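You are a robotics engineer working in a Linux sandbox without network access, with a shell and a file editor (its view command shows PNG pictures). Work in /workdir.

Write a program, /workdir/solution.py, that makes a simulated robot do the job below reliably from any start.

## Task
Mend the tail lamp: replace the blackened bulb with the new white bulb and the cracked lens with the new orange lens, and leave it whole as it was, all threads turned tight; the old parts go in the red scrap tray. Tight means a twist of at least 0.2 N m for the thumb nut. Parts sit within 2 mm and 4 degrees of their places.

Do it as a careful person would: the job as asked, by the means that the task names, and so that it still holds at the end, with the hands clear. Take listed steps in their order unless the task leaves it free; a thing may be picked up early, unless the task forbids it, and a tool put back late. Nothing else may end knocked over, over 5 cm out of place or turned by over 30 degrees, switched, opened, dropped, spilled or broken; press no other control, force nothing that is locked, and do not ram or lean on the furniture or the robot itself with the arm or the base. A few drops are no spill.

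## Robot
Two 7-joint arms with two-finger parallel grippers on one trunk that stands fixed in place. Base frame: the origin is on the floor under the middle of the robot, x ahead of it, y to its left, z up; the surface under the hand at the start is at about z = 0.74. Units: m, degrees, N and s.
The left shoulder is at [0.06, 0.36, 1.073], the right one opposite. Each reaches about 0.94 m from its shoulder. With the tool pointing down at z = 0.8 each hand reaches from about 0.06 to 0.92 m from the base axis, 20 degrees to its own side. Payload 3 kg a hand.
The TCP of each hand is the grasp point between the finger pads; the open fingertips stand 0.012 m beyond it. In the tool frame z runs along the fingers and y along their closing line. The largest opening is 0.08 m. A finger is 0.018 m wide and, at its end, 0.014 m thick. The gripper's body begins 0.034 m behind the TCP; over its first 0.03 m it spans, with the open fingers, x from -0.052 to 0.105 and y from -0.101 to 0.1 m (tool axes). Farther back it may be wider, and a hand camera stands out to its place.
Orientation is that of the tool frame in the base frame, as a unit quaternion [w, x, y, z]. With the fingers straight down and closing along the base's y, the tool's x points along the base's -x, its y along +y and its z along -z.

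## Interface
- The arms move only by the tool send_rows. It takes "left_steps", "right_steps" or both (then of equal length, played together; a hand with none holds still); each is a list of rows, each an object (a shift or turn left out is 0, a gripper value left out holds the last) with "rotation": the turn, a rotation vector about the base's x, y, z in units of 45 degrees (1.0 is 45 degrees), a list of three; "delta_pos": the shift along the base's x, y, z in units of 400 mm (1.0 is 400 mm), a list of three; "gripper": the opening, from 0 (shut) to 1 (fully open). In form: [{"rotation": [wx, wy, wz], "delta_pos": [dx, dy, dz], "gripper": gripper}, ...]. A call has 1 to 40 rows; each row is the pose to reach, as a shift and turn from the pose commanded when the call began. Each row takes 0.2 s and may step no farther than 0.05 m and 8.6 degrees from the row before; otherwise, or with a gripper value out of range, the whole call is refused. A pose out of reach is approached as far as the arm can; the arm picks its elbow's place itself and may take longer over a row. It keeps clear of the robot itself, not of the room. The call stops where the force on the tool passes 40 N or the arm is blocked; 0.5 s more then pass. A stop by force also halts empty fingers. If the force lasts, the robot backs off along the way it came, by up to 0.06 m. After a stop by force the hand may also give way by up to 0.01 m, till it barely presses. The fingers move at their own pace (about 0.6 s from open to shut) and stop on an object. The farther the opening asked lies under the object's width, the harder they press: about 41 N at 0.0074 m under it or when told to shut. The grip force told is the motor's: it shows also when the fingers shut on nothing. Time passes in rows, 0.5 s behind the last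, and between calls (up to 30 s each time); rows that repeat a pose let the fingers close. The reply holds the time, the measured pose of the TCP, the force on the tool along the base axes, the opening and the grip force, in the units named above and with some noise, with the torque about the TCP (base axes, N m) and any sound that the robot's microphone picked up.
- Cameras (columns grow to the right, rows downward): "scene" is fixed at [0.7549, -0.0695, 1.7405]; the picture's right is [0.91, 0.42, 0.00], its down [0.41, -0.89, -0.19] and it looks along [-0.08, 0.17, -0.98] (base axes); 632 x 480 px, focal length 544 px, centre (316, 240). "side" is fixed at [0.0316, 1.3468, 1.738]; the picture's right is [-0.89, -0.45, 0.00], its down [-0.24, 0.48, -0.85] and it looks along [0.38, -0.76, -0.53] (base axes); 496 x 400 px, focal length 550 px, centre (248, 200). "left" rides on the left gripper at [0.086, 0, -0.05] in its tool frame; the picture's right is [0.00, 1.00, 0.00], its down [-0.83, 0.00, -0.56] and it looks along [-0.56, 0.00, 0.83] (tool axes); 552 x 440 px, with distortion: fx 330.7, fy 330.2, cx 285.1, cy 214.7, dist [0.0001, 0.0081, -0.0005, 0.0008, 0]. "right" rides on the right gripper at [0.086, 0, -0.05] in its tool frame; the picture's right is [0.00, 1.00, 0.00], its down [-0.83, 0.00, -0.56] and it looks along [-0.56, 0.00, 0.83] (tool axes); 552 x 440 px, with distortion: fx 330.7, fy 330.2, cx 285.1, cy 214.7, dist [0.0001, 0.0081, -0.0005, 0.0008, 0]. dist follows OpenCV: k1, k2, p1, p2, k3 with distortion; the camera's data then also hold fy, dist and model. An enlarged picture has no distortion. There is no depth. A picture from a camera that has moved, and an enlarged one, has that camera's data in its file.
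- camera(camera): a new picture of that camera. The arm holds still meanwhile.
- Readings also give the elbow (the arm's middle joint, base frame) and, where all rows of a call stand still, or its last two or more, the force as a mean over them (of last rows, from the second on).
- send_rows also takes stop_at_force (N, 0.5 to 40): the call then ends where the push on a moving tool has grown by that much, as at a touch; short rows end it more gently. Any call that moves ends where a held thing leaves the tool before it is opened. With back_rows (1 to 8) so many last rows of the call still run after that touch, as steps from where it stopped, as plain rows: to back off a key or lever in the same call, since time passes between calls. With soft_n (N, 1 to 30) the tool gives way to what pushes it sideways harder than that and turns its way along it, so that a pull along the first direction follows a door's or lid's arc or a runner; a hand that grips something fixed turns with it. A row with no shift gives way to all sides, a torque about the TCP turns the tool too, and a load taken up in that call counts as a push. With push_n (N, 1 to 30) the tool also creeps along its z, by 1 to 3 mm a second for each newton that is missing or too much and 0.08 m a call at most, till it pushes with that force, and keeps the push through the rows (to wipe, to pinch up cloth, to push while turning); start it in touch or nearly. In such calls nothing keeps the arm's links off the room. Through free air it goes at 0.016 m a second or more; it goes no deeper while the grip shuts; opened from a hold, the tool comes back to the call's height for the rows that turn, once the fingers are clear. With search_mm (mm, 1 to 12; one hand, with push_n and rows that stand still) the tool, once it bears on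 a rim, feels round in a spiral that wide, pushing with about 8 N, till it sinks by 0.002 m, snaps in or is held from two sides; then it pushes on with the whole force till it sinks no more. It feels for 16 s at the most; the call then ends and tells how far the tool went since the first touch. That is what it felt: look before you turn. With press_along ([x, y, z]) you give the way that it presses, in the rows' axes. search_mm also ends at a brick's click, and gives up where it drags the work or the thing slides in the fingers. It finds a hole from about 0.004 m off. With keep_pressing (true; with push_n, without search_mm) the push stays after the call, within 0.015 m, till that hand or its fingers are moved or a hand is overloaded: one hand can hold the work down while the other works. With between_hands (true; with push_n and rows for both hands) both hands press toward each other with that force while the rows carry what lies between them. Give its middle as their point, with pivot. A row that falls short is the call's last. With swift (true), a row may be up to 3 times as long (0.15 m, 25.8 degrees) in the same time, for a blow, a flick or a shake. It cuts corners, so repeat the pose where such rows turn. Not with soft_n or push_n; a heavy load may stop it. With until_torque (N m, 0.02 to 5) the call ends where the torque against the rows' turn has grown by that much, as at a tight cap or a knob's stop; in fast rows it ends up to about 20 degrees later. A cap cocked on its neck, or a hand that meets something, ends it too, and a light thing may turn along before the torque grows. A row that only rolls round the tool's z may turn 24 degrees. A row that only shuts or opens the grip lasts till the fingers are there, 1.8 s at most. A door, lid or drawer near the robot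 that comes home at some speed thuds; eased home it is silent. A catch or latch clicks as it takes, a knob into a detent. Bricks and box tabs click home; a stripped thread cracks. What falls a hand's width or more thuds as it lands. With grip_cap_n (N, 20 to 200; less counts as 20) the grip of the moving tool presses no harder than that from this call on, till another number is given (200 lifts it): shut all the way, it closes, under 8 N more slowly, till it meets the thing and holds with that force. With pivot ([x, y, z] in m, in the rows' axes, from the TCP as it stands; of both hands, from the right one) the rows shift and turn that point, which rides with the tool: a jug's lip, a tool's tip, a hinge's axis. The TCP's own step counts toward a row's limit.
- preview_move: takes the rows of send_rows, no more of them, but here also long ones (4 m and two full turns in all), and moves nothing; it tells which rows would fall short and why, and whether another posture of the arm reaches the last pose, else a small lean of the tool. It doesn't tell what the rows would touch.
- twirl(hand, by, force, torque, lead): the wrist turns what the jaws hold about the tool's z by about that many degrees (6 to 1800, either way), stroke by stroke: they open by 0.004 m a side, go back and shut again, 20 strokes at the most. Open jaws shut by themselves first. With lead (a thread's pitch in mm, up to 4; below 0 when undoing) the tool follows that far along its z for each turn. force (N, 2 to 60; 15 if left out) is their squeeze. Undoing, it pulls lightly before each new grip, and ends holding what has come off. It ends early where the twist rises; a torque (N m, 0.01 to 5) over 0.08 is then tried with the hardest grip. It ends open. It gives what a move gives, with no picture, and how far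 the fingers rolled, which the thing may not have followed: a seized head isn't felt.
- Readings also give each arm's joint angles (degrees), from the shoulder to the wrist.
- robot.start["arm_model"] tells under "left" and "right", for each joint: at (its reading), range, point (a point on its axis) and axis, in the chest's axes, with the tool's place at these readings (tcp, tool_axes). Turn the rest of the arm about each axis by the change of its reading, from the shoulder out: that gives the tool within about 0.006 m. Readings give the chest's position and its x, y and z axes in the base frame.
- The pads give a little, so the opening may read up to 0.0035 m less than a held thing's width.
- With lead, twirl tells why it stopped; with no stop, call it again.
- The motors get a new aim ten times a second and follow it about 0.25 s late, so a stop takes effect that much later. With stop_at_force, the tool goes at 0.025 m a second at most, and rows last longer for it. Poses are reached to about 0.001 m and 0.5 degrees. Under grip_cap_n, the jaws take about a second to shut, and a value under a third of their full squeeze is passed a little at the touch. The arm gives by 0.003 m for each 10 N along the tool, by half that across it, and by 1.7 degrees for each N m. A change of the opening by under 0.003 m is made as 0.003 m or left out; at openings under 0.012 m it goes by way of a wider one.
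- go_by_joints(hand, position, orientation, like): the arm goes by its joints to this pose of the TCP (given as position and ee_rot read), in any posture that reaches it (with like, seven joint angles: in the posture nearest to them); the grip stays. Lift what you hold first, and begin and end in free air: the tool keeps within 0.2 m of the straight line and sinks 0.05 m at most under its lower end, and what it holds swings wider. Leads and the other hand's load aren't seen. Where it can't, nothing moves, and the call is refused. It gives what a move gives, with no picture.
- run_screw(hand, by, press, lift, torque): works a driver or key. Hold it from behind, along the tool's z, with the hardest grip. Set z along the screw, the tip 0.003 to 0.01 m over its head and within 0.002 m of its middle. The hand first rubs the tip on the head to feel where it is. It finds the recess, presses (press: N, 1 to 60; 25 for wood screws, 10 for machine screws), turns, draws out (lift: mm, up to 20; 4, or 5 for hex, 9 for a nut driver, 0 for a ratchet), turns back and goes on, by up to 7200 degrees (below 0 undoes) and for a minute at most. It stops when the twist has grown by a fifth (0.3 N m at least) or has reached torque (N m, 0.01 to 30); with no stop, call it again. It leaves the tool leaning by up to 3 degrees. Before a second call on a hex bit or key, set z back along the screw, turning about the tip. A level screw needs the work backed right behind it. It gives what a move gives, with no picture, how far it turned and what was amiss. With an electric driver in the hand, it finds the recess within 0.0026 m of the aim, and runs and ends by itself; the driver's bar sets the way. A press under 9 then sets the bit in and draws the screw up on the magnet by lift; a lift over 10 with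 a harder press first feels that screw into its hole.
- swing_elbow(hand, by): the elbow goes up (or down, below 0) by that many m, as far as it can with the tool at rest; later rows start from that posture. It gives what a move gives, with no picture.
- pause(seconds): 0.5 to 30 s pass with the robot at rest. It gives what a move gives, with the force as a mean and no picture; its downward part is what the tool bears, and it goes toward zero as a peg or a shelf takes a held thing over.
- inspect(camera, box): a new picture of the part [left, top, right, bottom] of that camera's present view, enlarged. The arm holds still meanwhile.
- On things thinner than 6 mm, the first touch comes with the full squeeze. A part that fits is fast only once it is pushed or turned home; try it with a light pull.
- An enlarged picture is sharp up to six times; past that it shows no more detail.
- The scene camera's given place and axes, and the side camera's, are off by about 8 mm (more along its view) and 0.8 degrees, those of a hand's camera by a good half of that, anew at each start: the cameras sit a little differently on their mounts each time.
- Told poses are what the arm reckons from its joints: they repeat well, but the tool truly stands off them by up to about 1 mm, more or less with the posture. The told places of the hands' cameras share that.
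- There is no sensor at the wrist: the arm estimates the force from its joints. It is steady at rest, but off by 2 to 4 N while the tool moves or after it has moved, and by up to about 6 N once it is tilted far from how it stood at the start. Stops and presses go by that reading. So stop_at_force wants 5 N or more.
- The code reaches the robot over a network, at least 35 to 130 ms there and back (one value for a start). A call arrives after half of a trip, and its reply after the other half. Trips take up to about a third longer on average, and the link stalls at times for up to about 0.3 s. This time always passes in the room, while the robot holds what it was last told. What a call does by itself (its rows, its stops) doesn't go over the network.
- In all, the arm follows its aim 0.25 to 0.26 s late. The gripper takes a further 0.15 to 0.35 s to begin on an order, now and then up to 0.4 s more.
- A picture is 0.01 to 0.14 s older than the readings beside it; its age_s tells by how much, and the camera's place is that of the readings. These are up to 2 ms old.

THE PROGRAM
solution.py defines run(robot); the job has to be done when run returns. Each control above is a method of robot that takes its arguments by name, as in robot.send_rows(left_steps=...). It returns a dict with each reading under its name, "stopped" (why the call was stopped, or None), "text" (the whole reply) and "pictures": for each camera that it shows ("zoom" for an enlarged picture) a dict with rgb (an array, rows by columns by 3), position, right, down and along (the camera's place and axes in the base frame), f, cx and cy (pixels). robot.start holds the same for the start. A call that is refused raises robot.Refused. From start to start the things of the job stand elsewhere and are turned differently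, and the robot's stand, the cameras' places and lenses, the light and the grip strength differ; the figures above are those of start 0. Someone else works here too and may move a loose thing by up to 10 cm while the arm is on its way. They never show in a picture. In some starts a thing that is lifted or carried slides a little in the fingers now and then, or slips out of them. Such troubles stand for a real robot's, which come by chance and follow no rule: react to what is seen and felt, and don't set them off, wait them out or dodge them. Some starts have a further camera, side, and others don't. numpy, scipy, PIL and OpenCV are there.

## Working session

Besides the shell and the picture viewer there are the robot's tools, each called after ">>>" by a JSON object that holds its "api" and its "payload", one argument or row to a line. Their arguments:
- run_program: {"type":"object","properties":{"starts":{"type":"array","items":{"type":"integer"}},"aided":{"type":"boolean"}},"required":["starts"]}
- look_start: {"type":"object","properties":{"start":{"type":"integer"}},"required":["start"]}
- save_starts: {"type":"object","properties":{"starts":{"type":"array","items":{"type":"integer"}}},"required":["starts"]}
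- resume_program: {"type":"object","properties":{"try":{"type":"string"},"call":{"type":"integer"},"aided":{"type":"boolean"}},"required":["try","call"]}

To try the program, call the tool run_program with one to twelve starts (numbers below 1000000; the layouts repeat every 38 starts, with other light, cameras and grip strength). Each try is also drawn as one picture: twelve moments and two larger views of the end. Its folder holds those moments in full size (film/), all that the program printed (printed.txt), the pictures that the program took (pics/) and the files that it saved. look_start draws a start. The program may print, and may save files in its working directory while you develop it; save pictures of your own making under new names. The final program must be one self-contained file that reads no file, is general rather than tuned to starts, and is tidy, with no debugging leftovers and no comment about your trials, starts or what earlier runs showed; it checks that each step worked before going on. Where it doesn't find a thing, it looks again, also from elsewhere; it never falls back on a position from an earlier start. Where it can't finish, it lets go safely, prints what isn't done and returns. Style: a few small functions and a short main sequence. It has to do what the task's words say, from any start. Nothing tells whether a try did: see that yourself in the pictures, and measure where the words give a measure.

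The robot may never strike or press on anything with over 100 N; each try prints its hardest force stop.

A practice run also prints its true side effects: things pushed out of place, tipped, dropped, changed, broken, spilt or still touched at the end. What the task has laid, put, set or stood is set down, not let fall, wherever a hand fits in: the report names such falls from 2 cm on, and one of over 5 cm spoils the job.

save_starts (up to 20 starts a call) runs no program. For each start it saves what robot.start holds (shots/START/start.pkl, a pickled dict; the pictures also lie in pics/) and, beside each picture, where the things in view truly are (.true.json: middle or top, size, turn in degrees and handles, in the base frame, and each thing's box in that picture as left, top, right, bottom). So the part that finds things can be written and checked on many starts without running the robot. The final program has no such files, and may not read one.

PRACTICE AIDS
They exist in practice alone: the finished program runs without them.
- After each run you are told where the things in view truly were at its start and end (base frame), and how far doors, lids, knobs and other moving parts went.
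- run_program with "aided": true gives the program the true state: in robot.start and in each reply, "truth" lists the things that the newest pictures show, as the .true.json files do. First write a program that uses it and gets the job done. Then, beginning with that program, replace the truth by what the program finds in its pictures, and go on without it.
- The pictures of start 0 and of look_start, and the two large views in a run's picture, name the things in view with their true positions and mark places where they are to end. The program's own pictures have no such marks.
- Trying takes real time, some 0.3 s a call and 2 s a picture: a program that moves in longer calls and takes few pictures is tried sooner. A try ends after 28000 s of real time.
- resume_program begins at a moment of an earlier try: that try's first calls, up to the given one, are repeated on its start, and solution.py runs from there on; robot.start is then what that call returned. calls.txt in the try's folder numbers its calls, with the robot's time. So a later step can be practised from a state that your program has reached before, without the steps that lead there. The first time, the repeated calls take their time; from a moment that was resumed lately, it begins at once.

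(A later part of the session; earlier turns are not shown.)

```bash
cd /workdir && cat dev/x2.py | head -50; cat tmp/ed.py; cat tmp/res.py; cat tmp/lg.sh; grep -l "slipped" runs/*/printed.txt | wc -l; grep -h -B3 -A1 "left the tool" runs/0[2-5]*/log.txt 2>/dev/null | grep "left the tool" | cut -c1-200 | head -60
```

```text
def fit_bezel(bench):
    hand = bench.left
    point = bench.offer(bench.bezel, 0.024); yaw = hand.along(bench.lamp)
    print('FIRST', hand.pos[2] - point[2])
    rng = np.random.default_rng(1)
    for trial in range(12):
        hand.go(at(hand.pos, point[2] + 0.032), hand.stance[0], step=0.005, stop_at_force=10)
        r = bench.left.robot.camera(camera='left'); t = [t for t in r['truth'] if t['name'] == 'tail lamp body'][0]; z = [t for t in r['truth'] if t['name'] == 'chrome bezel'][0]
        off = [0.0015, 0.002, 0.0028][trial % 3] * unit(rng.uniform(0, 360)); dy = rng.uniform(-1, 1)
        p = at(hand.pos + np.array(t['centre']) - z['centre'], point[2]) + off; yaw = hand.stance[0] + wrap(2 * (t['yaw'] - z['yaw'])) / 2 + dy
        hand.settle(p + 0.031 * UP, yaw); hand.touch_down(0.035); hs = [hand.pos[2] - point[2]]
        for radius in (0.002, 0.003, 0.003):
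            if hand.pos[2] > point[2] + 0.0025:
                hand.wriggle(yaw)
                hand.touch_down(hand.pos[2] - point[2] + 0.004); hs.append(hand.pos[2] - point[2])
        print('TRIAL', trial, 'lamp', t['centre'][:2], t['yaw'], 'bezel tilt', z['tilt'], 'off', (turn(-yaw).apply(off) * 1000).round(1)[:2], round(dy, 1), 'over', (np.array(hs) * 1000).round(1), np.round(hand.stance, 1))
    bench.release(bench.bezel)
p1,p2,p3,p4,p5,dbg=['/workdir/dev/%s.py'%k for k in ('p1','p2','p3','p4','p5','dbg')]
def sub(f,a,b):
    s=open(f).read(); assert s.count(a)==1,(f,s.count(a),a); open(f,'w').write(s.replace(a,b))
def between(f,a,b,new):
    s=open(f).read(); i=s.index(a); j=s.index(b,i) if b else len(s); open(f,'w').write(s[:i]+new+s[j:])
_S["resume"] = b'\x80\x04\x95\xc8"\x00\x00\x00\x00\x00\x00}\x94(\x8c\x04room\x94\x8c\x16numpy._core.multiarray\x94\x8c\x0c_reconstruct\x94\x93\x94\x8c\x05numpy\x94\x8c\x07ndarray\x94\x93\x94K\x00\x85\x94C\x01b\x94\x87\x94R\x94(K\x01M\xc3\x1e\x85\x94h\x05\x8c\x05dtype\x94\x93\x94\x8c\x02u1\x94\x89\x88\x87\x94R\x94(K\x03\x8c\x01|\x94NNNJ\xff\xff\xff\xffJ\xff\xff\xff\xffK\x00t\x94b\x89B\xc3\x1e\x00\x00\x00\x00\x00\x00\x00\x00\x00\x00\x00\x00\x00\x00\x00\x00\x00\x00\x00\x00\x00\x00\x00\x00\x00\x00\x00\x00\x00\x00\x00\x00\x00\x00\x00\x00\x00\x00\x00\x00\x00\x00\x00\x00\x00\x00\x00\x00\x00\x00\x00\x00\x00\x00\x00\x00\x00\x00\x00\x00\x00\x00\x00\x00\x00\x00\x00\x00\x00\x00\x00\x00\x00\x00\x00\x00\x00\x00\x00\x00\x00\x00\x00\x00\x00\x00\x00\x00\x00\x00\x00\x00\x00\x00\x00\x00\x00\x00\x00\x00\x00\x00\x00\x00\x00\x00\x00\x00\x00\x00\x00\x00\x00\x00\x00\x00\x00\x00\x00\x00\x00\x00\x00\x00\x00\x00\x00\x00\x00\x00\x00\x00\x00\x00\x00\x00\x00\x00\x00\x00\x00\x00\x00\x00\x00\x00\x00\x00\x00\x00\x00\x00\x00\x00\x00\x00\x00\x00\x00\x00\x00\x00\x00\x00\x00\x00\x00\x00\x00\x00\x00\x00\x00\x00\x00\x00\x00\x00\x00\x00\x00\x00\x00\x00\x00\x00\x00\x00\x00\x00\x00\x00\x00\x00\x00\x00\x00\x00\x00\x00\x00\x00\x00\x00\x00\x00\x00\x00\x00\x00\x00\x00\x00\x00\x00\x00\x00\x00\x00\x00\x00\x00\x00\x00\x00\x00\x00\x00\x00\x00\x00\x00\x00\x00\x00\x00\x00\x00\x00\x00\x00\x00\x00\x00\x00\x00\x00\x00\x00\x00\x00\x00\x00\x00\x00\x00\x00\x00\x00\x00\x00\x00\x00\x00\x00\x00\x00\x00\x00\x00\x00\x00\x00\x00\x00\x00\x00\x00\x00\x00\x00\x00\x00\x00\x00\x00\x00\x00\x00\x00\x00\x00\x00\x00\x00\x00\x00\x00\x00\x00\x00\x00\x00\x00\x00\x00\x00\x00\x00\x00\x00\x0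0\x00\x00\x00\x00\x00\x00\x00\x00\x00\x00\x00\x00\x00\x00\x00\x00\x00\x00\x00\x00\x00\x00\x00\x00\x00\x00\x00\x00\x00\x00\x00\x00\x00\x00\x00\x00\x00\x00\x00\x00\x00\x00\x00\x00\x00\x00\x00\x00\x00\x00\x00\x00\x00\x00\x00\x00\x00\x00\x00\x00\x00\x00\x00\x00\x00\x00\x00\x00\x00\x00\x00\x00\x00\x00\x00\x00\x00\x00\x00\x00\x00\x00\x00\x00\x00\x00\x00\x00\x00\x00\x00\x00\x00\x00\x00\x00\x00\x00\x00\x00\x00\x00\x00\x00\x00\x00\x00\x00\x00\x00\x00\x00\x00\x00\x00\x00\x00\x00\x00\x00\x00\x00\x00\x00\x00\x00\x00\x00\x00\x00\x00\x00\x00\x00\x00\x00\x00\x00\x00\x00\x00\x00\x00\x00\x00\x00\x00\x00\x00\x00\x00\x00\x00\x00\x00\x00\x00\x00\x00\x00\x00\x00\x00\x00\x00\x00\x00\x00\x00\x00\x00\x00\x00\x00\x00\x00\x00\x00\x00\x00\x00\x00\x00\x00\x00\x00\x00\x00\x00\x00\x00\x00\x00\x00\x00\x00\x00\x00\x00\x00\x00\x00\x00\x00\x00\x00\x00\x00\x00\x00\x00\x00\x00\x00\x00\x00\x00\x00\x00\x00\x00\x00\x00\x00\x00\x00\x00\x00\x00\x00\x00\x00\x00\x00\x00\x00\x00\x00\x00\x00\x00\x00\x00\x00\x00\x00\x00\x00\x00\x00\x00\x00\x00\x00\x00\x00\x00\x00\x00\x00\x00\x00\x00\x00\x00\x00\x00\x00\x00\x00\x00\x00\x00\x00\x00\x00\x00\x00\x00\x00\x00\x00\x00\x00\x00\x00\x00\x00\x00\x00\x00\x00\x00\x00\x00\x00\x00\x00\x00\x00\x00\x00\x00\x00\x00\x00\x00\x00\x00\x00\x00\x00\x00\x00\x00\x00\x00\x00\x00\x00\x00\x00\x00\x00\x00\x00\x00\x00\x00\x00\x00\x00\x00\x00\x00\x00\x00\x00\x00\x00\x00\x00\x00\x00\x00\x00\x00\x00\x00\x00\x00\x00\x00\x00\x00\x00\x00\x00\x00\x00\x00\x00\x00\x00\x00\x00\x00\x00\x00\x00\x00\x00\x00\x00\x00\x00\x00\x00\x00\x00\x00\x00\x00\x00\x00\x00\x00\x00\x00\x00\x00\x00\x00\x00\x00\x00\x00\x00\x00\x00\x00\x00\x00\x00\x00\x00\x00\x00\x00\x00\x00\x00\x00\x00\x00\x00\x00\x00\x00\x00\x00\x00\x00\x00\x00\x00\x00\x00\x00\x00\x00\x00\x00\x00\x00\x00\x00\x00\x00\x00\x00\x00\x00\x00\x00\x00\x00\x00\x00\x00\x00\x00\x00\x00\x00\x00\x00\x00\x00\x00\x00\x00\x00\x00\x00\x00\x00\x00\x00\x00\x00\x00\x00\x00\x00\x00\x00\x00\x00\x00\x00\x00\x00\x00\x00\x00\x00\x00\x00\x00\x00\x00\x00\x00\x00\x00\x00\x00\x00\x00\x00\x00\x00\x00\x00\x00\x00\x00\x00\x00\x00\x00\x00\x00\x00\x00\x00\x00\x00\x00\x00\x00\x00\x00\x00\x00\x00\x00\x00\x00\x00\x00\x00\x00\x00\x00\x00\x00\x00\x00\x00\x00\x00\x00\x00\x00\x00\x00\x00\x00\x00\x00\x00\x00\x00\x00\x00\x00\x00\x00\x00\x00\x00\x00\x00\x00\x00\x00\x00\x00\x00\x00\x00\x00\x00\x00\x00\x00\x00\x00\x00\x00\x00\x00\x00\x00\x00\x00\x00\x00\x00\x00\x00\x00\x00\x00\x00\x00\x00\x0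0\x00\x00\x00\x00\x00\x00\x00\x00\x00\x00\x00\x00\x00\x00\x00\x00\x00\x00\x00\x00\x00\x00\x00\x00\x00\x00\x00\x00\x00\x00\x00\x00\x00\x00\x00\x00\x00\x00\x00\x00\x00\x00\x00\x00\x00\x00\x00\x00\x00\x00\x00\x00\x00\x00\x00\x00\x00\x00\x00\x00\x00\x00\x00\x00\x00\x00\x00\x00\x00\x00\x00\x00\x00\x00\x00\x00\x00\x00\x00\x00\x00\x00\x00\x00\x00\x00\x00\x00\x00\x00\x00\x00\x00\x00\x00\x00\x00\x00\x00\x00\x00\x00\x00\x00\x00\x00\x00\x00\x00\x00\x00\x00\x00\x00\x00\x00\x00\x00\x00\x00\x00\x00\x00\x00\x00\x00\x00\x00\x00\x00\x00\x00\x00\x00\x00\x00\x00\x00\x00\x00\x00\x00\x00\x00\x00\x00\x00\x00\x00\x00\x00\x00\x00\x00\x00\x00\x00\x00\x00\x00\x00\x00\x00\x00\x00\x00\x00\x00\x00\x00\x00\x00\x00\x00\x00\x00\x00\x00\x00\x00\x00\x00\x00\x00\x00\x00\x00\x00\x00\x00\x00\x00\x00\x00\x00\x00\x00\x00\x00\x00\x00\x00\x00\x00\x00\x00\x00\x00\x00\x00\x00\x00\x00\x00\x00\x00\x00\x00\x00\x00\x00\x00\x00\x00\x00\x00\x00\x00\x00\x00\x00\x00\x00\x00\x00\x00\x00\x00\x00\x00\x00\x00\x00\x00\x00\x00\x00\x00\x00\x00\x00\x00\x00\x00\x00\x00\x00\x00\x00\x00\x00\x00\x00\x00\x00\x00\x00\x00\x00\x00\x00\x00\x00\x00\x00\x00\x00\x00\x00\x00\x00\x00\x00\x00\x00\x00\x00\x00\x00\x00\x00\x00\x00\x00\x00\x00\x00\x00\x00\x00\x00\x00\x00\x00\x00\x00\x00\x00\x00\x00\x00\x00\x00\x00\x00\x00\x00\x00\x00\x00\x00\x00\x00\x00\x00\x00\x00\x00\x00\x00\x00\x00\x00\x00\x00\x00\x00\x00\x00\x00\x00\x00\x00\x00\x00\x00\x00\x00\x00\x00\x00\x00\x00\x00\x00\x00\x00\x00\x00\x00\x00\x00\x00\x00\x00\x00\x00\x00\x00\x00\x00\x00\x00\x00\x00\x00\x00\x00\x00\x00\x00\x00\x00\x00\x00\x00\x00\x00\x00\x00\x00\x00\x00\x00\x00\x00\x00\x00\x00\x00\x00\x00\x00\x00\x00\x00\x00\x00\x00\x00\x00\x00\x00\x00\x00\x00\x00\x00\x00\x00\x00\x00\x00\x00\x00\x00\x00\x00\x00\x00\x00\x00\x00\x00\x00\x00\x00\x00\x00\x00\x00\x00\x00\x00\x00\x00\x00\x00\x00\x00\x00\x00\x00\x00\x00\x00\x00\x00\x00\x00\x00\x00\x00\x00\x00\x00\x00\x00\x00\x00\x00\x00\x00\x00\x00\x00\x00\x00\x00\x00\x00\x00\x00\x00\x00\x00\x00\x00\x00\x00\x00\x00\x00\x00\x00\x00\x00\x00\x00\x00\x00\x00\x00\x00\x00\x00\x00\x00\x00\x00\x00\x00\x00\x00\x00\x00\x00\x00\x00\x00\x00\x00\x00\x00\x00\x00\x00\x00\x00\x00\x00\x00\x00\x00\x00\x00\x00\x00\x00\x00\x00\x00\x00\x00\x00\x00\x00\x00\x00\x00\x00\x00\x00\x00\x00\x00\x00\x00\x00\x00\x00\x00\x00\x00\x00\x00\x00\x00\x00\x00\x00\x00\x00\x00\x00\x00\x00\x00\x00\x00\x00\x00\x00\x00\x00\x00\x00\x00\x00\x00\x00\x00\x00\x00\x00\x00\x00\x00\x00\x0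0\x00\x00\x00\x00\x00\x00\x00\x00\x00\x00\x00\x00\x00\x00\x00\x00\x00\x00\x00\x00\x00\x00\x00\x00\x00\x00\x00\x00\x00\x00\x00\x00\x00\x00\x00\x00\x00\x00\x00\x00\x00\x00\x00\x00\x00\x00\x00\x00\x00\x00\x00\x00\x00\x00\x00\x00\x00\x00\x00\x00\x00\x00\x00\x00\x00\x00\x00\x00\x00\x00\x00\x00\x00\x00\x00\x00\x00\x00\x00\x00\x00\x00\x00\x00\x00\x00\x00\x00\x00\x00\x00\x00\x00\x00\x00\x00\x00\x00\x00\x00\x00\x00\x00\x00\x00\x00\x00\x00\x00\x00\x00\x00\x00\x00\x00\x00\x00\x00\x00\x00\x00\x00\x00\x00\x00\x00\x00\x00\x00\x00\x00\x00\x00\x00\x00\x00\x00\x00\x00\x00\x00\x00\x00\x00\x00\x00\x00\x00\x00\x00\x00\x00\x00\x00\x00\x00\x00\x00\x00\x00\x00\x00\x00\x00\x00\x00\x00\x00\x00\x00\x00\x00\x00\x00\x00\x00\x00\x00\x00\x00\x00\x00\x00\x00\x00\x00\x00\x00\x00\x00\x00\x00\x00\x00\x00\x00\x00\x00\x00\x00\x00\x00\x00\x00\x00\x00\x00\x00\x00\x00\x00\x00\x00\x00\x00\x00\x00\x00\x00\x00\x00\x00\x00\x00\x00\x00\x00\x00\x00\x00\x00\x00\x00\x00\x00\x00\x00\x00\x00\x00\x00\x00\x00\x00\x00\x00\x00\x00\x00\x00\x00\x00\x00\x00\x00\x00\x00\x00\x00\x00\x00\x00\x00\x00\x00\x00\x00\x00\x00\x00\x00\x00\x00\x00\x00\x00\x00\x00\x00\x00\x00\x00\x00\x00\x00\x00\x00\x00\x00\x00\x00\x00\x00\x00\x00\x00\x00\x00\x00\x00\x00\x00\x00\x00\x00\x00\x00\x00\x00\x00\x00\x00\x00\x00\x00\x00\x00\x00\x00\x00\x00\x00\x00\x00\x00\x00\x00\x00\x00\x00\x00\x00\x00\x00\x00\x00\x00\x00\x00\x00\x00\x00\x00\x00\x00\x00\x00\x00\x00\x00\x00\x00\x00\x00\x00\x00\x00\x00\x00\x00\x00\x00\x00\x00\x00\x00\x00\x00\x00\x00\x00\x00\x00\x00\x00\x00\x00\x00\x00\x00\x00\x00\x00\x00\x00\x00\x00\x00\x00\x00\x00\x00\x00\x00\x00\x00\x00\x00\x00\x00\x00\x00\x00\x00\x00\x00\x00\x00\x00\x00\x00\x00\x00\x00\x00\x00\x00\x00\x00\x00\x00\x00\x00\x00\x00\x00\x00\x00\x00\x00\x00\x00\x00\x00\x00\x00\x00\x00\x00\x00\x00\x00\x00\x00\x00\x00\x00\x00\x00\x00\x00\x00\x00\x00\x00\x00\x00\x00\x00\x00\x00\x00\x00\x00\x00\x00\x00\x00\x00\x00\x00\x00\x00\x00\x00\x00\x00\x00\x00\x00\x00\x00\x00\x00\x00\x00\x00\x00\x00\x00\x00\x00\x00\x00\x00\x00\x00\x00\x00\x00\x00\x00\x00\x00\x00\x00\x00\x00\x00\x00\x00\x00\x00\x00\x00\x00\x00\x00\x00\x00\x00\x00\x00\x00\x00\x00\x00\x00\x00\x00\x00\x00\x00\x00\x00\x00\x00\x00\x00\x00\x00\x00\x00\x00\x00\x00\x00\x00\x00\x00\x00\x00\x00\x00\x00\x00\x00\x00\x00\x00\x00\x00\x00\x00\x00\x00\x00\x00\x00\x00\x00\x00\x00\x00\x00\x00\x00\x00\x00\x00\x00\x00\x00\x00\x00\x00\x00\x00\x00\x00\x00\x00\x00\x00\x00\x00\x00\x00\x00\x0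0\x00\x00\x00\x00\x00\x00\x00\x00\x00\x00\x00\x00\x00\x00\x00\x00\x00\x00\x00\x00\x00\x00\x00\x00\x00\x00\x00\x00\x00\x00\x00\x00\x00\x00\x00\x00\x00\x00\x00\x00\x00\x00\x00\x00\x00\x00\x00\x00\x00\x00\x00\x00\x00\x00\x00\x00\x00\x00\x00\x00\x00\x00\x00\x00\x00\x00\x00\x00\x00\x00\x00\x00\x00\x00\x00\x00\x00\x00\x00\x00\x00\x00\x00\x00\x00\x00\x00\x00\x00\x00\x00\x00\x00\x00\x00\x00\x00\x00\x00\x00\x00\x00\x00\x00\x00\x00\x00\x00\x00\x00\x00\x00\x00\x00\x00\x00\x00\x00\x00\x00\x00\x00\x00\x00\x00\x00\x00\x00\x00\x00\x00\x00\x00\x00\x00\x00\x00\x00\x00\x00\x00\x00\x00\x00\x00\x00\x00\x00\x00\x00\x00\x00\x00\x00\x00\x00\x00\x00\x00\x00\x00\x00\x00\x00\x00\x00\x00\x00\x00\x00\x00\x00\x00\x00\x00\x00\x00\x00\x00\x00\x00\x00\x00\x00\x00\x00\x00\x00\x00\x00\x00\x00\x00\x00\x00\x00\x00\x00\x00\x00\x00\x00\x00\x00\x00\x00\x00\x00\x00\x00\x00\x00\x00\x00\x00\x00\x00\x00\x00\x00\x00\x00\x00\x00\x00\x00\x00\x00\x00\x00\x00\x00\x00\x00\x00\x00\x00\x00\x00\x00\x00\x00\x00\x00\x00\x00\x00\x00\x00\x00\x00\x00\x00\x00\x00\x00\x00\x00\x00\x00\x00\x00\x00\x00\x00\x00\x00\x00\x00\x00\x00\x00\x00\x00\x00\x00\x00\x00\x00\x00\x00\x00\x00\x00\x00\x00\x00\x00\x00\x00\x00\x00\x00\x00\x00\x00\x00\x00\x00\x00\x00\x00\x00\x00\x00\x00\x00\x00\x00\x00\x00\x00\x00\x00\x00\x00\x00\x00\x00\x00\x00\x00\x00\x00\x00\x00\x00\x00\x00\x00\x00\x00\x00\x00\x00\x00\x00\x00\x00\x00\x00\x00\x00\x00\x00\x00\x00\x00\x00\x00\x00\x00\x00\x00\x00\x00\x00\x00\x00\x00\x00\x00\x00\x00\x00\x00\x00\x00\x00\x00\x00\x00\x00\x00\x00\x00\x00\x00\x00\x00\x00\x00\x00\x00\x00\x00\x00\x00\x00\x00\x00\x00\x00\x00\x00\x00\x00\x00\x00\x00\x00\x00\x00\x00\x00\x00\x00\x00\x00\x00\x00\x00\x00\x00\x00\x00\x00\x00\x00\x00\x00\x00\x00\x00\x00\x00\x00\x00\x00\x00\x00\x00\x00\x00\x00\x00\x00\x00\x00\x00\x00\x00\x00\x00\x00\x00\x00\x00\x00\x00\x00\x00\x00\x00\x00\x00\x00\x00\x00\x00\x00\x00\x00\x00\x00\x00\x00\x00\x00\x00\x00\x00\x00\x00\x00\x00\x00\x00\x00\x00\x00\x00\x00\x00\x00\x00\x00\x00\x00\x00\x00\x00\x00\x00\x00\x00\x00\x00\x00\x00\x00\x00\x00\x00\x00\x00\x00\x00\x00\x00\x00\x00\x00\x00\x00\x00\x00\x00\x00\x00\x00\x00\x00\x00\x00\x00\x00\x00\x00\x00\x00\x00\x00\x00\x00\x00\x00\x00\x00\x00\x00\x00\x00\x00\x00\x00\x00\x00\x00\x00\x00\x00\x00\x00\x00\x00\x00\x00\x00\x00\x00\x00\x00\x00\x00\x00\x00\x00\x00\x00\x00\x00\x00\x00\x00\x00\x00\x00\x00\x00\x00\x00\x00\x00\x00\x00\x00\x00\x00\x00\x00\x00\x00\x00\x00\x00\x00\x00\x00\x0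0\x00\x00\x00\x00\x00\x00\x00\x00\x00\x00\x00\x00\x00\x00\x00\x00\x00\x00\x00\x00\x00\x00\x00\x00\x00\x00\x00\x00\x00\x00\x00\x00\x00\x00\x00\x00\x00\x00\x00\x00\x00\x00\x00\x00\x00\x00\x00\x00\x00\x00\x00\x00\x00\x00\x00\x00\x00\x00\x00\x00\x00\x00\x00\x00\x00\x00\x00\x00\x00\x00\x00\x00\x00\x00\x00\x00\x00\x00\x00\x00\x00\x00\x00\x00\x00\x00\x00\x00\x00\x00\x00\x00\x00\x00\x00\x00\x00\x00\x00\x00\x00\x00\x00\x00\x00\x00\x00\x00\x00\x00\x00\x00\x00\x00\x00\x00\x00\x00\x00\x00\x00\x00\x00\x00\x00\x00\x00\x00\x00\x00\x00\x00\x00\x00\x00\x00\x00\x00\x00\x00\x00\x00\x00\x00\x00\x00\x00\x00?\xff\xff\xff\xff\xff\xff\xff\xff\xff\xff\xff\xff\xff\xff\xff\xff\xff\xff\xff\xff\xff\xff\xff\xff\xff\xe0\x00\x00\x00\x00\x00\x00\x00\x00\x00\x00\x1f\xff\xff\xff\xff\xff\xff\xff\xff\xff\xff\xff\xff\xff\xff\xff\xff\xff\xff\xff\xff\xff\xff\xff\xff\xff\xff\x00\x00\x00\x00\x00\x00\x00\x00\x00\x00\x03\xff\xff\xff\xff\xff\xff\xff\xff\xff\xff\xff\xff\xff\xff\xff\xff\xff\xff\xff\xff\xff\xff\xff\xff\xff\xff\xf0\x00\x00\x00\x00\x00\x00\x00\x00\x00\x00?\xff\xff\xff\xff\xff\xff\xff\xff\xff\xff\xff\xff\xff\xff\xff\xff\xff\xff\xff\xff\xff\xff\xff\xff\xff\xff\x00\x00\x00\x00\x00\x00\x00\x00\x00\x00\x03\xff\xff\xff\xff\xff\xff\xff\xff\xff\xff\xff\xff\xff\xff\xff\xff\xff\xff\xff\xff\xff\xff\xff\xff\xff\xff\xf0\x00\x00\x00\x00\x00\x00\x00\x00\x00\x00?\xff\xff\xff\xff\xff\xff\xff\xff\xff\xff\xff\xff\xff\xff\xff\xff\xff\xff\xff\xff\xff\xff\xff\xff\xff\xff\x00\x00\x00\x00\x00\x00\x00\x00\x00\x00\x03\xff\xff\xff\xff\xff\xff\xff\xff\xff\xff\xff\xff\xff\xff\xff\xff\xff\xff\xff\xff\xff\xff\xff\xff\xff\xff\xf0\x00\x00\x00\x00\x00\x00\x00\x00\x00\x00?\xff\xff\xff\xff\xff\xff\xff\xff\xff\xff\xff\xff\xff\xff\xff\xff\xff\xff\xff\xff\xff\xff\xff\xff\xff\xff\x00\x00\x00\x00\x00\x00\x00\x00\x00\x00\x03\xff\xff\xff\xff\xff\xff\xff\xff\xff\xff\xff\xff\xff\xff\xff\xff\xff\xff\xff\xff\xff\xff\xff\xff\xff\xff\xf0\x00\x00\x00\x00\x00\x00\x00\x00\x00\x00?\xff\xff\xff\xff\xff\xff\xff\xff\xff\xff\xff\xff\xff\xff\xff\xff\xff\xff\xff\xff\xff\xff\xff\xff\xff\xff\x00\x00\x00\x00\x00\x00\x00\x00\x00\x00\x03\xff\xff\xff\xff\xff\xff\xff\xff\xff\x<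 truncated 11050 characters >ff\xf8\x00\x00\x00\x00\x00\x00\x00\x00\x00\x00?\xff\xff\xff\xff\xff\xff\xff\xff\xff\xff\xff\xff\xff\xff\xff\xff\xff\xff\xff\xff\xff\xff\xff\xfc\x00\xff\x00\x00\x00\x00\x00\x00\x00\x00\x00\x00\x03\xff\xff\xff\xff\xff\xff\xff\xff\xff\xff\xff\xff\xff\xff\xff\xff\xff\xff\xff\xff\xff\xff\xff\xff\xe0\x07\xf0\x00\x00\x00\x00\x00\x00\x00\x00\x00\x00?\xff\xff\xff\xff\xff\xff\xff\xe0\x00\x01\xff Lp\xe3\xdf\xfe\xbf\xff\xff\xff\xff\xff\xfe\x00?\x00\x00\x00\x00\x00\x00\x00\x00\x00\x00\x01\xff\xff\xff\xff\xff\xff\xff\xfc\x00\x00\x00\x00\x00\x00\x00\x00\x00\x00?\xff\xff\xff\xff\xff\xe0\x03\xf0\x00\x00\x00\x00\x00\x00\x00\x00\x00\x00\x1f\xff\xff\xff\xff\xff\xff\xff\xc0\x00\x00\x00\x00\x00\x00\x00\x00\x00\x03\xff\xff\xff\xff\xff\xff\x00\x1f\x00\x00\x00\x00\x00\x00\x00\x00\x00\x00\x03\xff\xff\xff\xff\xff\xff\xff\xfc\x00\x00\x00\x00\x00\x00\x00\x00\x00\x00?\xff\xff\xff\xff\xff\xf0\x00\xf0\x00\x00\x00\x00\x00\x00\x00\x00\x00\x00\x1f\xff\xff\xff\xff\xff\xff\xff\xc0\x00\x00\x00\x00\x00\x00\x00\x00\x00\x01\xff\xff\xff\xff\xff\xff\x00\x07\x00\x00\x00\x00\x00\x00\x00\x00\x00\x00\x01\xff\xff\xff\xff\xff\xff\xff\xfc\x00\x00\x00\x00\x00\x00\x00\x00\x00\x00\x1f\xff\xff\xff\xff\xff\xf8\x00 \x00\x00\x00\x00\x00\x00\x00\x00\x00\x00\x1f\xff\xff\xff\xff\xff\xff\xff\xc0\x00\x00\x00\x00\x00\x00\x00\x00\x00\x01\xff\xff\xff\xff\xff\xff\x80\x00\x00\x00\x00\x00\x00\x00\x00\x00\x00\x00\x03\xff\xff\xff\xff\xff\xff\xff\xfc\x00\x00\x00\x00\x00\x00\x00\x00\x00\x00\x1f\xff\xff\xff\xff\xff\xf8\x00\x00\x00\x00\x00\x00\x00\x00\x00\x00\x00\x00\x1f\xff\xff\xff\xff\xff\xff\xff\xc0\x00\x00\x00\x00\x00\x00\x00\x00\x00\x01\xff\xff\xff\xff\xff\xff\xc0\x00\x00\x00\x00\x00\x00\x00\x00\x00\x00\x00\x01\xff\xff\xff\xff\xff\xff\xff\xfc\x00\x00\x00\x00\x00\x00\x00\x00\x00\x00\x1f\xff\xff\xff\xff\xff\xfc\x00\x00\x00\x00\x00\x00\x00\x00\x00\x00\x00\x00\x1f\xff\xff\xff\xff\xff\xff\xff\xc0\x00\x00\x00\x00\x00\x00\x00\x00\x00\x01\xff\xff\xff\xff\xff\xff\x80\x00\x00\x00\x00\x00\x00\x00\x00\x00\x00\x00\x00\xff\xff\xff\xff\xff\xff\xff\xfc\x00\x00\x00\x00\x00\x00\x00\x00\x00\x00\x0f\xff\xff\xfc\x00\x00\x00\x00\x00\x00\x00\x00\x00\x00\x00\x00\x00\x00\x00\x00\x01\xff\xff\xff\xff\xff\xff\xc0\x00\x00\x00\x00\x00\x00\x00\x00\x00\x00\xff\xff\xff\x80\x00\x00\x00\x00\x00\x00\x00\x00\x00\x00\x00\x00\x00\x00\x00\x00\x0f\xff\xff\xff\xff\xff\xfc\x00\x00\x00\x00\x00\x00\x00\x00\x00\x00\x0f\xff\xff\xf8\x00\x00\x00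\x00\x00\x00\x00\x00\x00\x00\x00\x00\x00\x00\x00\x00\x00\xff\xff\xff\xff\xff\xff\xc0\x00\x00\x00\x00\x00\x00\x00\x00\x00\x00\xff\xff\xff\x00\x00\x00\x00\x00\x00\x00\x00\x00\x00\x00\x00\x00\x00\x00\x00\x00\x0f\xff\xff\xff\xff\xff\xfc\x00\x00\x00\x00\x00\x00\x00\x00\x00\x00\x0f\xff\xff\xf0\x00\x00\x00\x00\x00\x00\x00\x00\x00\x00\x00\x00\x00\x00\x00\x00\x00\xff\xff\xff\xff\xff\xff\xc0\x00\x00\x00\x00\x00\x00\x00\x00\x00\x00\xff\xff\xfe\x00\x00\x00\x00\x00\x00\x00\x00\x00\x00\x00\x00\x00\x00\x00\x00\x00\x0f\xff\xff\xff\xff\xff\xfc\x00\x00\x00\x00\x00\x00\x00\x00\x00\x00\x0f\xff\xff\xe0\x00\x00\x00\x00\x00\x00\x00\x00\x00\x00\x00\x00\x00\x00\x00\x00\x00\xff\xff\xff\xff\xff\xff\xc0\x00\x00\x00\x00\x00\x00\x00\x00\x00\x00\x7f\xff\xfe\x00\x00\x00\x00\x00\x00\x00\x00\x00\x00\x00\x00\x00\x00\x00\x00\x00\x1f\xff\xff\xff\xff\xff\xf8\x00\x00\x00\x00\x00\x00\x00\x00\x00\x00\x07\xff\xff\xe0\x00\x00\x00\x00\x00\x00\x00\x00\x00\x00\x00\x00\x00\x00\x00\x00\x01\xff\xff\xff\xff\xff\xff\xc0\x00\x00\x00\x00\x00\x00\x00\x00\x00\x00\x7f\xff\xfe\x00\x00\x00\x00\x00\x00\x00\x00\x00\x00\x00\x00\x00\x00\x00\x00\x00\x1f\xff\xff\xff\xff\xff\xfc\x00\x00\x00\x00\x00\x00\x00\x00\x00\x00\x07\xff\xff\xe0\x00\x00\x00\x00\x00\x00\x00\x00\x00\x00\x00\x00\x00\x00\x00\x00\x01\xff\xff\xff\xff\xff\xff\xc0\x00\x00\x00\x00\x00\x00\x00\x00\x00\x00\x7f\xff\xfe\x00\x00\x00\x00\x00\x00\x00\x00\x00\x00\x00\x00\x00\x00\x00\x00\x00?\xff\xff\xff\xff\xff\xfc\x00\x00\x00\x00\x00\x00\x00\x00\x00\x00\x07\xff\xff\xe0\x00\x00\x00\x00\x00\x00\x00\x00\x00\x00\x00\x00\x00\x00\x00\x00\x07\xff\xff\xff\xff\xff\xff\xc0\x00\x00\x00\x00\x00\x00\x00\x00\x00\x00\x7f\xff\xff\x00\x00\x00\x00\x00\x00\x00\x00\x00\x00\x00\x00\x00\x00\x00\x00\x00\x7f\xff\xff\xff\xff\xff\xfc\x00\x00\x00\x00\x00\x00\x00\x00\x00\x00\x07\xff\xff\xf0\x00\x00\x00\x00\x00\x00\x00\x00\x00\x00\x00\x00\x00\x00\x00\x00\x07\xff\xff\xff\xff\xff\xff\xc0\x00\x00\x00\x00\x00\x00\x00\x00\x00\x00?\xff\xff\x00\x00\x00\x00\x00\x00\x00\x00\x00\x00\x00\x00\x00\x00\x00\x00\x00\x7f\xff\xff\xff\xff\xff\xfc\x00\x00\x00\x00\x00\x00\x00\x00\x00\x00\x03\xff\xff\xf0\x00\x00\x00\x00\x00\x00\x00\x00\x00\x00\x00\x00\x00\x00\x00\x00\x0f\xff\xff\xff\xff\xff\xff\x80\x00\x00\x00\x00\x00\x00\x00\x00\x00\x00?\xff\xff\x00\x00\x00\x00\x00\x00\x00\x00\x00\x00\x00\x00\x00\x00\x00\x00\x00\xff\xff\xff\xff\xff\xff\xf8\x00\x00\x00\x00\x00\x00\x00\x00\x00\x00\x03\xff\xff\xf0\x00\x00\x00\x00\x00\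x00\x00\x00\x00\x00\x00\x00\x00\x00\x00\x00\x0f\xff\xff\xff\xff\xff\xff\x80\x00\x00\x00\x00\x00\x00\x00\x00\x00\x00?\xff\xff\x00\x00\x00\x00\x00\x00\x00\x00\x00\x00\x00\x00\x00\x00\x00\x00\x01\xff\xff\xff\xff\xff\xff\xfc\x00\x00\x00\x00\x00\x00\x00\x00\x00\x00\x03\xff\xff\xf8\x00\x00\x00\x00\x00\x00\x00\x00\x00\x00\x00\x00\x00\x00\x00\x00\x1f\xff\xff\xff\xff\xff\xff\xc0\x00\x00\x00\x00\x00\x00\x00\x00\x00\x00?\xff\xff\x80\x00\x00\x00\x00\x00\x00\x00\x00\x00\x00\x00\x00\x00\x00\x00\x03\xff\xff\xff\xff\xff\xff\xfc\x00\x00\x00\x00\x00\x00\x00\x00\x00\x00\x03\xff\xff\xf8\x00\x00\x00\x00\x00\x00\x00\x00\x00\x00\x00\x00\x00\x00\x00\x00?\xff\xff\xff\xff\xff\xff\xc0\x00\x00\x00\x00\x00\x00\x00\x00\x00\x00?\xff\xff\x80\x00\x00\x00\x00\x00\x00\x00\x00\x00\x00\x00\x00\x00\x00\x00\x03\xff\xff\xff\xff\xff\xff\xfc\x00\x00\x00\x00\x00\x00\x00\x00\x00\x00\x01\xff\xff\xf8\x00\x00\x00\x00\x00\x00\x00\x00\x00\x00\x00\x00\x00\x00\x00\x00\x7f\xff\xff\xff\xff\xff\xff\xc0\x00\x00\x00\x00\x00\x00\x00\x00\x00\x00\x1f\xff\xff\xc0\x00\x00\x00\x00\x00\x00\x00\x00\x00\x00\x00\x00\x00\x00\x00\x07\xff\xff\xff\xff\xff\xff\xfc\x00\x00\x00\x00\x00\x00\x00\x00\x00\x00\x01\xff\xff\xfc\x00\x00\x00\x00\x00\x00\x00\x00\x00\x00\x00\x00\x00\x00\x00\x00\xff\xff\xff\xff\xff\xff\xff\xc0\x00\x00\x00\x00\x00\x00\x00\x00\x00\x00\x1f\xff\xff\xc0\x00\x00\x00\x00\x00\x00\x00\x00\x00\x00\x00\x00\x00\x00\x00\x0f\xff\xff\xff\xff\xff\xff\xfe\x00\x00\x00\x00\x00\x00\x00\x00\x00\x00\x01\xff\xff\xfe\x00\x00\x00\x00\x00\x00\x00\x00\x00\x00\x00\x00\x00\x00\x00\x00\xff\xff\xff\xff\xff\xff\xff\xf0\x00\x00\x00\x00\x00\x00\x00\x00\x00\x00\x1f\xff\xff\xe0\x00\x00\x00\x00\x00\x00\x00\x00\x00\x00\x00\x00\x00\x00\x00\x0f\xff\xff\xff\xff\xff\xff\xff\x80\x00\x00\x00\x00\x00\x00\x00\x00\x00\x01\xff\xff\xff\x00\x00\x00\x00\x00\x00\x00\x00\x00\x00\x00\x00\x00\x00\x00\x01\xff\xff\xff\xff\xff\xff\xff\xf8\x00\x00\x00\x00\x00\x00\x00\x00\x00\x00\x1f\xff\xff\xf0\x00\x00\x00\x00\x00\x00\x00\x00\x00\x00\x00\x00\x00\x00\x00\x1f\xff\xff\xff\xff\xff\xff\xff\xc0\x00\x00\x00\x00\x00\x00\x00\x00\x00\x00\xff\xff\xff\x00\x00\x00\x00\x00\x00\x00\x00\x00\x00\x00\x00\x00\x00\x00\x03\xff\xff\xff\xff\xff\xff\xff\xfc\x00\x00\x00\x00\x00\x00\x00\x00\x00\x00\x0f\xff\xff\xf8\x00\x00\x00\x00\x00\x00\x00\x00\x00\x00\x00\x00\x00\x00\x00?\xff\xff\xff\xff\xff\xff\xff\xc0\x00\x00\x00\x00\x00\x00\x00\x00\x00\x00\xff\xff\xff\x80\x00\x00\x00\x00\x00\x00\x00\x00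\x00\x00\x00\x00\x00\x00\x00\x00\x00\x00\x00\x00\x00\x00\x00\x00\x00\x00\x00\x00\x00\x00\x00\x00\x00\x00\x00\x00\x00\x00\x00\x00\x00\x00\x00\x00\x94t\x94b\x8c\x04lamp\x94h\x04h\x07K\x00\x85\x94h\t\x87\x94R\x94(K\x01K\x06\x85\x94h\x0e\x8c\x02f8\x94\x89\x88\x87\x94R\x94(K\x03\x8c\x01<\x94NNNJ\xff\xff\xff\xffJ\xff\xff\xff\xffK\x00t\x94b\x89C0\n\xe3\x03\x06_O\xe4?,0\xfb\xf0>\xf4\xbd?\xaeG\xe1z\x14\xae\xe7?5)\xeb\t\xdf\x96z\xc0\x00\x00\x00\x00\x00\x00\x00\x00\x00\x00\x00\x00\x00\x00\x00\x00\x94t\x94b\x8c\x04home\x94h\x04h\x07K\x00\x85\x94h\t\x87\x94R\x94(K\x01K\x06\x85\x94h\x1d\x89C0f\xac\x96\xa1\x05\x12\xe9?\xfa~2\x90\xa5\xcf\xc0?\xafG\xe1z\x14\xae\xe7?\xc6H$\xbc>\x95r@\x00\x00\x00\x00\x00\x00\x00\x00\x00\x00\x00\x00\x00\x00\x00\x00\x94t\x94b\x8c\x05parts\x94]\x94(\x8c\x05table\x94h\x04h\x07K\x00\x85\x94h\t\x87\x94R\x94(K\x01K\x06\x85\x94h\x1d\x89C0Q\x8275{@\xe2?H\xf9+\xc2\xc8\xda\xd3?\xaeG\xe1z\x14\xae\xe7?\x87\x9fZ\x99\x00\x96z\xc0\x00\x00\x00\x00\x00\x00\x00\x00\x00\x00\x00\x00\x00\x00\x00\x00\x94t\x94bK\x00\x87\x94h\x16NK\x00\x87\x94h\x16NK\x00\x87\x94h\x16NK\x00\x87\x94h+h\x04h\x07K\x00\x85\x94h\t\x87\x94R\x94(K\x01K\x06\x85\x94h\x1d\x89C0\x87\x18P\x7f\xcd\xc8\xe1?\x80\xf9\xdc\x11\x8b\xf4\xa1\xbf\xaeG\xe1z\x14\xae\xe7?\x00\x00\x00\x00\x00\x00I\xc0\x00\x00\x00\x00\x00\x00\x00\x00\x00\x00\x00\x00\x00\x00\x00\x00\x94t\x94bK\x00\x87\x94h\x16NK\x00\x87\x94h+h\x04h\x07K\x00\x85\x94h\t\x87\x94R\x94(K\x01K\x06\x85\x94h\x1d\x89C0\xb9\xa28\xd0\xd0=\xe2?N\x0cs\xec\x15\x8b\xd9?\x7fj\xbct\x93\x18\xe8?\xf6\xceH>Y\xa9S@\x00\x00\x00\x00\x00\x00\x00\x00\x00\x00\x00\x00\x00\x00\x00\x00\x94t\x94bK\x01\x87\x94h+h\x04h\x07K\x00\x85\x94h\t\x87\x94R\x94(K\x01K\x06\x85\x94h\x1d\x89C0\xad\x94\x9d&`\xaa\xe8?\xac\xa9\xa1/x\xc7\xba\xbf\xafG\xe1z\x14\xae\xe7?\xc1\xd8@R\x95\x8bV@\x00\x00\x00\x00\x00\x00\x00\x00\x00\x00\x00\x00\x00\x00\x00\x00\x94t\x94bK\x00\x87\x94e\x8c\x05hands\x94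]\x94(h\x04h\x07K\x00\x85\x94h\t\x87\x94R\x94(K\x01K\x03\x85\x94h\x1d\x89C\x18\x84\x10B\x08!\x84\xf0?n\x10\x9c\xca\x84m\xf0?/\x12\xfd\'E\xec\xf0?\x94t\x94bh\x04h\x07K\x00\x85\x94h\t\x87\x94R\x94(K\x01K\x06\x85\x94h\x1d\x89C0\xd6\xb8\x9d\xde\x8d-7\xbfj\xe0\x05\x86N\x00h\xbf\xac\xaa\x8bPA\x99i?\xd4\x93\xf5]\x0f\x10\xd6\xbf`\xa8:u\xe6\x0c\xa2?*%2\xda:\x8f\xe1\xbf\x94t\x94b\x86\x94h\x04h\x07K\x00\x85\x94h\t\x87\x94R\x94(K\x01K\x03\x85\x94h\x1d\x89C\x18\x0bY\xc8B\x16\xb2\xf0?\xe6\xfe\xbd!r\x05\xf0?\xc7\xecH\xe7\xa6\xbb\xef?\x94t\x94bh\x04h\x07K\x00\x85\x94h\t\x87\x94R\x94(K\x01K\x06\x85\x94h\x1d\x89C0\xff)\x86\xcc8Qc?O<\x04\xe0"\x0fU\xbf<cs\xe1\xfd\xf1O?P~\xf6s\xbb\x12\xb2\xbf\x87AZ\xde\x1e\xe7\xd5\xbf@h\x0bg\xac\xa3\xc9?\x94t\x94b\x86\x94e\x8c\x04step\x94K\x03u.'
_S["resume_call"] = 109
_S["last"] = 3
_S["drop"] = None
_S["dropped"] = set()
_S["resume_call"]=136
_un = unscrew
def unscrew(bench, nut):
    if not _S.get('once'):
        _S['once'] = 1; nut.pose = bench.seat_of(nut); nut.lose(bench.left.pos); raise Trouble('resumed')
    return _un(bench, nut)
#!/bin/sh
# lg.sh RUN FROM TO : compact log between two patterns
sed -n "/$2/,/$3/p" /workdir/runs/$1/log.txt | sed 's/  */ /g; s/stopped in row/STOP/; s/the force on the tool changed by as muc.*/touch/' | cut -c1-${4:-190}
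34
 275.0 #136 l travel<set_down [ 0.4688 -0.063   0.8151] [-97.3  -0.2] F [1.3, -1.7, 4.2] Tz 0.03 w 0.0017 j3 34 stopped in row 11 (left hand): the held thing left the tool; the comma 
 857.0 #403 l travel<offer [0.5096 0.069  0.7864] [-163.7   -0. ] F [-0.5, 1.1, -1.5] Tz 0.23 w 0.006 j3 30 stopped in row 1 (left hand): the held thing left the tool; the comman 
 781.7 #405 l travel<offer [0.6145 0.2268 0.8434] [-73.6  -0.1] F [-0.2, -0.3, 0.4] Tz -0.19 w 0.0381 j3 12 stopped in row 5 (left hand): the held thing left the tool; the comman 
 645.5 #318 l travel<offer [0.5843 0.2653 0.782 ] [-68.5   0.1] F [0.8, 0.0, -0.6] Tz -0.14 w 0.0123 j3 2 stopped in row 1 (left hand): the held thing left the tool; the comman 
 495.2 #164 l strokes<unscrew<attempt [0.5518 0.0152 0.7935] [-112.3   -0.2] F [-2.3, -0.6, -0.7] Tz -0.11 w 0.0181 j3 32 stopped in row 13 (left hand): the held thing left the tool; the comma 
Trying to undo a thumb nut: the left hand was stopped: stopped in row 13 (left hand): the held thing left the tool; the commanded pose is now the measured one
 648.3 #330 l travel<set_down [0.4692 0.3011 0.8418] [-115.3    0.2] F [1.6, -0.9, -0.8] Tz -0.14 w 0.0 j3 41 stopped in row 5 (left hand): the held thing left the tool; the comman ['heard: thud']
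 647.1 #319 l travel<offer [0.5847 0.2662 0.7826] [-68.9   0.3] F [0.5, -0.7, -1.9] Tz -0.28 w 0.0117 j3 2 stopped in row 1 (left hand): the held thing left the tool; the comman 
 382.9 #136 l travel<set_down [ 0.6324 -0.027   0.8284] [-64.9  -0.2] F [0.4, 0.1, 0.0] Tz -0.21 w 0.0063 j3 27 stopped in row 4 (left hand): the held thing left the tool; the comman 
 337.8 #107 l travel<set_down<park [0.5414 0.0154 0.8245] [-62.7  -0. ] F [-0.6, -1.5, 1.1] Tz 0.09 w 0.002 j3 29 stopped in row 9 (left hand): the held thing left the tool; the comman 
 633.1 #299 l travel<offer<fit_bezel [0.5555 0.2209 0.7864] [-89.6  -0. ] F [-2.1, -1.5, 0.0] Tz -0.01 w 0.0148 j3 10 stopped in row 1 (left hand): the held thing left the tool; the comman 
 206.1 #74 l travel<set_down<park [0.6453 0.2655 0.8026] [-98.1  -0.1] F [-1.5, -1.1, 2.7] Tz -0.16 w 0.0072 j3 34 stopped in row 5 (left hand): the held thing left the tool; the comman 
 362.9 #118 l shift<lifts_freely<unscrew [ 0.7005 -0.0241  0.8228] [-65.9   0.1] F [-1.5, -1.2, -1.0] Tz 0.02 w 0.0191 j3 25 stopped in row 7 (left hand): the held thing left the tool; the comman 
 324.2 #104 l shift<lifts_freely<unscrew [ 0.6202 -0.1519  0.8177] [-113.8    0.1] F [0.1, 0.8, -2.6] Tz -0.05 w 0.0125 j3 34 stopped in row 5 (left hand): the held thing left the tool; the comman 
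 338.2 #108 l travel<set_down<park [0.5931 0.2764 0.8209] [-77.2  -0.1] F [1.9, 0.5, 1.0] Tz 0.01 w 0.0033 j3 30 stopped in row 10 (left hand): the held thing left the tool; the comma 
 354.0 #118 l shift<pick<take_off_bezel [0.5731 0.1623 0.8273] [-64.8  -0.1] F [-0.6, -0.4, 0.2] Tz -0.08 w 0.0387 j3 41 stopped in row 1 (left hand): the held thing left the tool; the comman 
 332.5 #105 l shift<lifts_freely<unscrew [ 0.5894 -0.0128  0.8188] [-106.1   -0. ] F [0.5, -1.2, -1.6] Tz 0.16 w 0.0126 j3 35 stopped in row 5 (left hand): the held thing left the tool; the comman 
 530.6 #233 l travel<set_down<park [0.5826 0.3898 0.8069] [-77.2  -0. ] F [1.0, -0.1, 2.2] Tz -0.07 w 0.0033 j3 -1 stopped in row 4 (left hand): the held thing left the tool; the comman 
 744.7 #367 l travel<set_down<park [0.5749 0.4193 0.8048] [22.8 -0.2] F [1.6, 0.8, 2.7] Tz -0.11 w 0.0 j3 29 stopped in row 6 (left hand): the held thing left the tool; the comman 
 519.7 #218 l shift<pick_askew<retrieve [0.7351 0.382  0.7977] [-97.9  -0.1] F [-1.3, 3.0, -2.4] Tz 0.11 w 0.0 j3 25 stopped in row 6 (left hand): the held thing left the tool; the comman 
 495.6 #194 l travel<set_down<park [0.6459 0.1597 0.8257] [-146.     0.1] F [1.2, -0.8, -1.1] Tz -0.06 w 0.0 j3 42 stopped in row 8 (left hand): the held thing left the tool; the comman 
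 357.5 #118 l shift<pick<take_off_bezel [0.5733 0.1613 0.8141] [-64.8  -0.1] F [-2.8, 1.0, 8.0] Tz -0.19 w 0.0 j3 39 stopped in row 1 (left hand): the held thing left the tool; the comman 
 535.8 #222 l travel<scrap<attempt [0.6003 0.1887 0.8275] [-69.5   0.2] F [-0.1, 1.3, 0.5] Tz -0.13 w 0.0237 j3 47 stopped in row 1 (left hand): the held thing left the tool; the comman 
 536.3 #223 r grip<let_go<free_hands [ 0.3997 -0.4202  1.0405] [-0.1  0.3] F [-1.3, -1.0, -0.7] Tz -0.14 w 0.0801 j3 -5 stopped in row 1 (left hand): the held thing left the tool; the comman 
Trying to scrap the cracked lens: the right hand was stopped: stopped in row 1 (left hand): the held thing left the tool; the commanded pose is now the measured one
```

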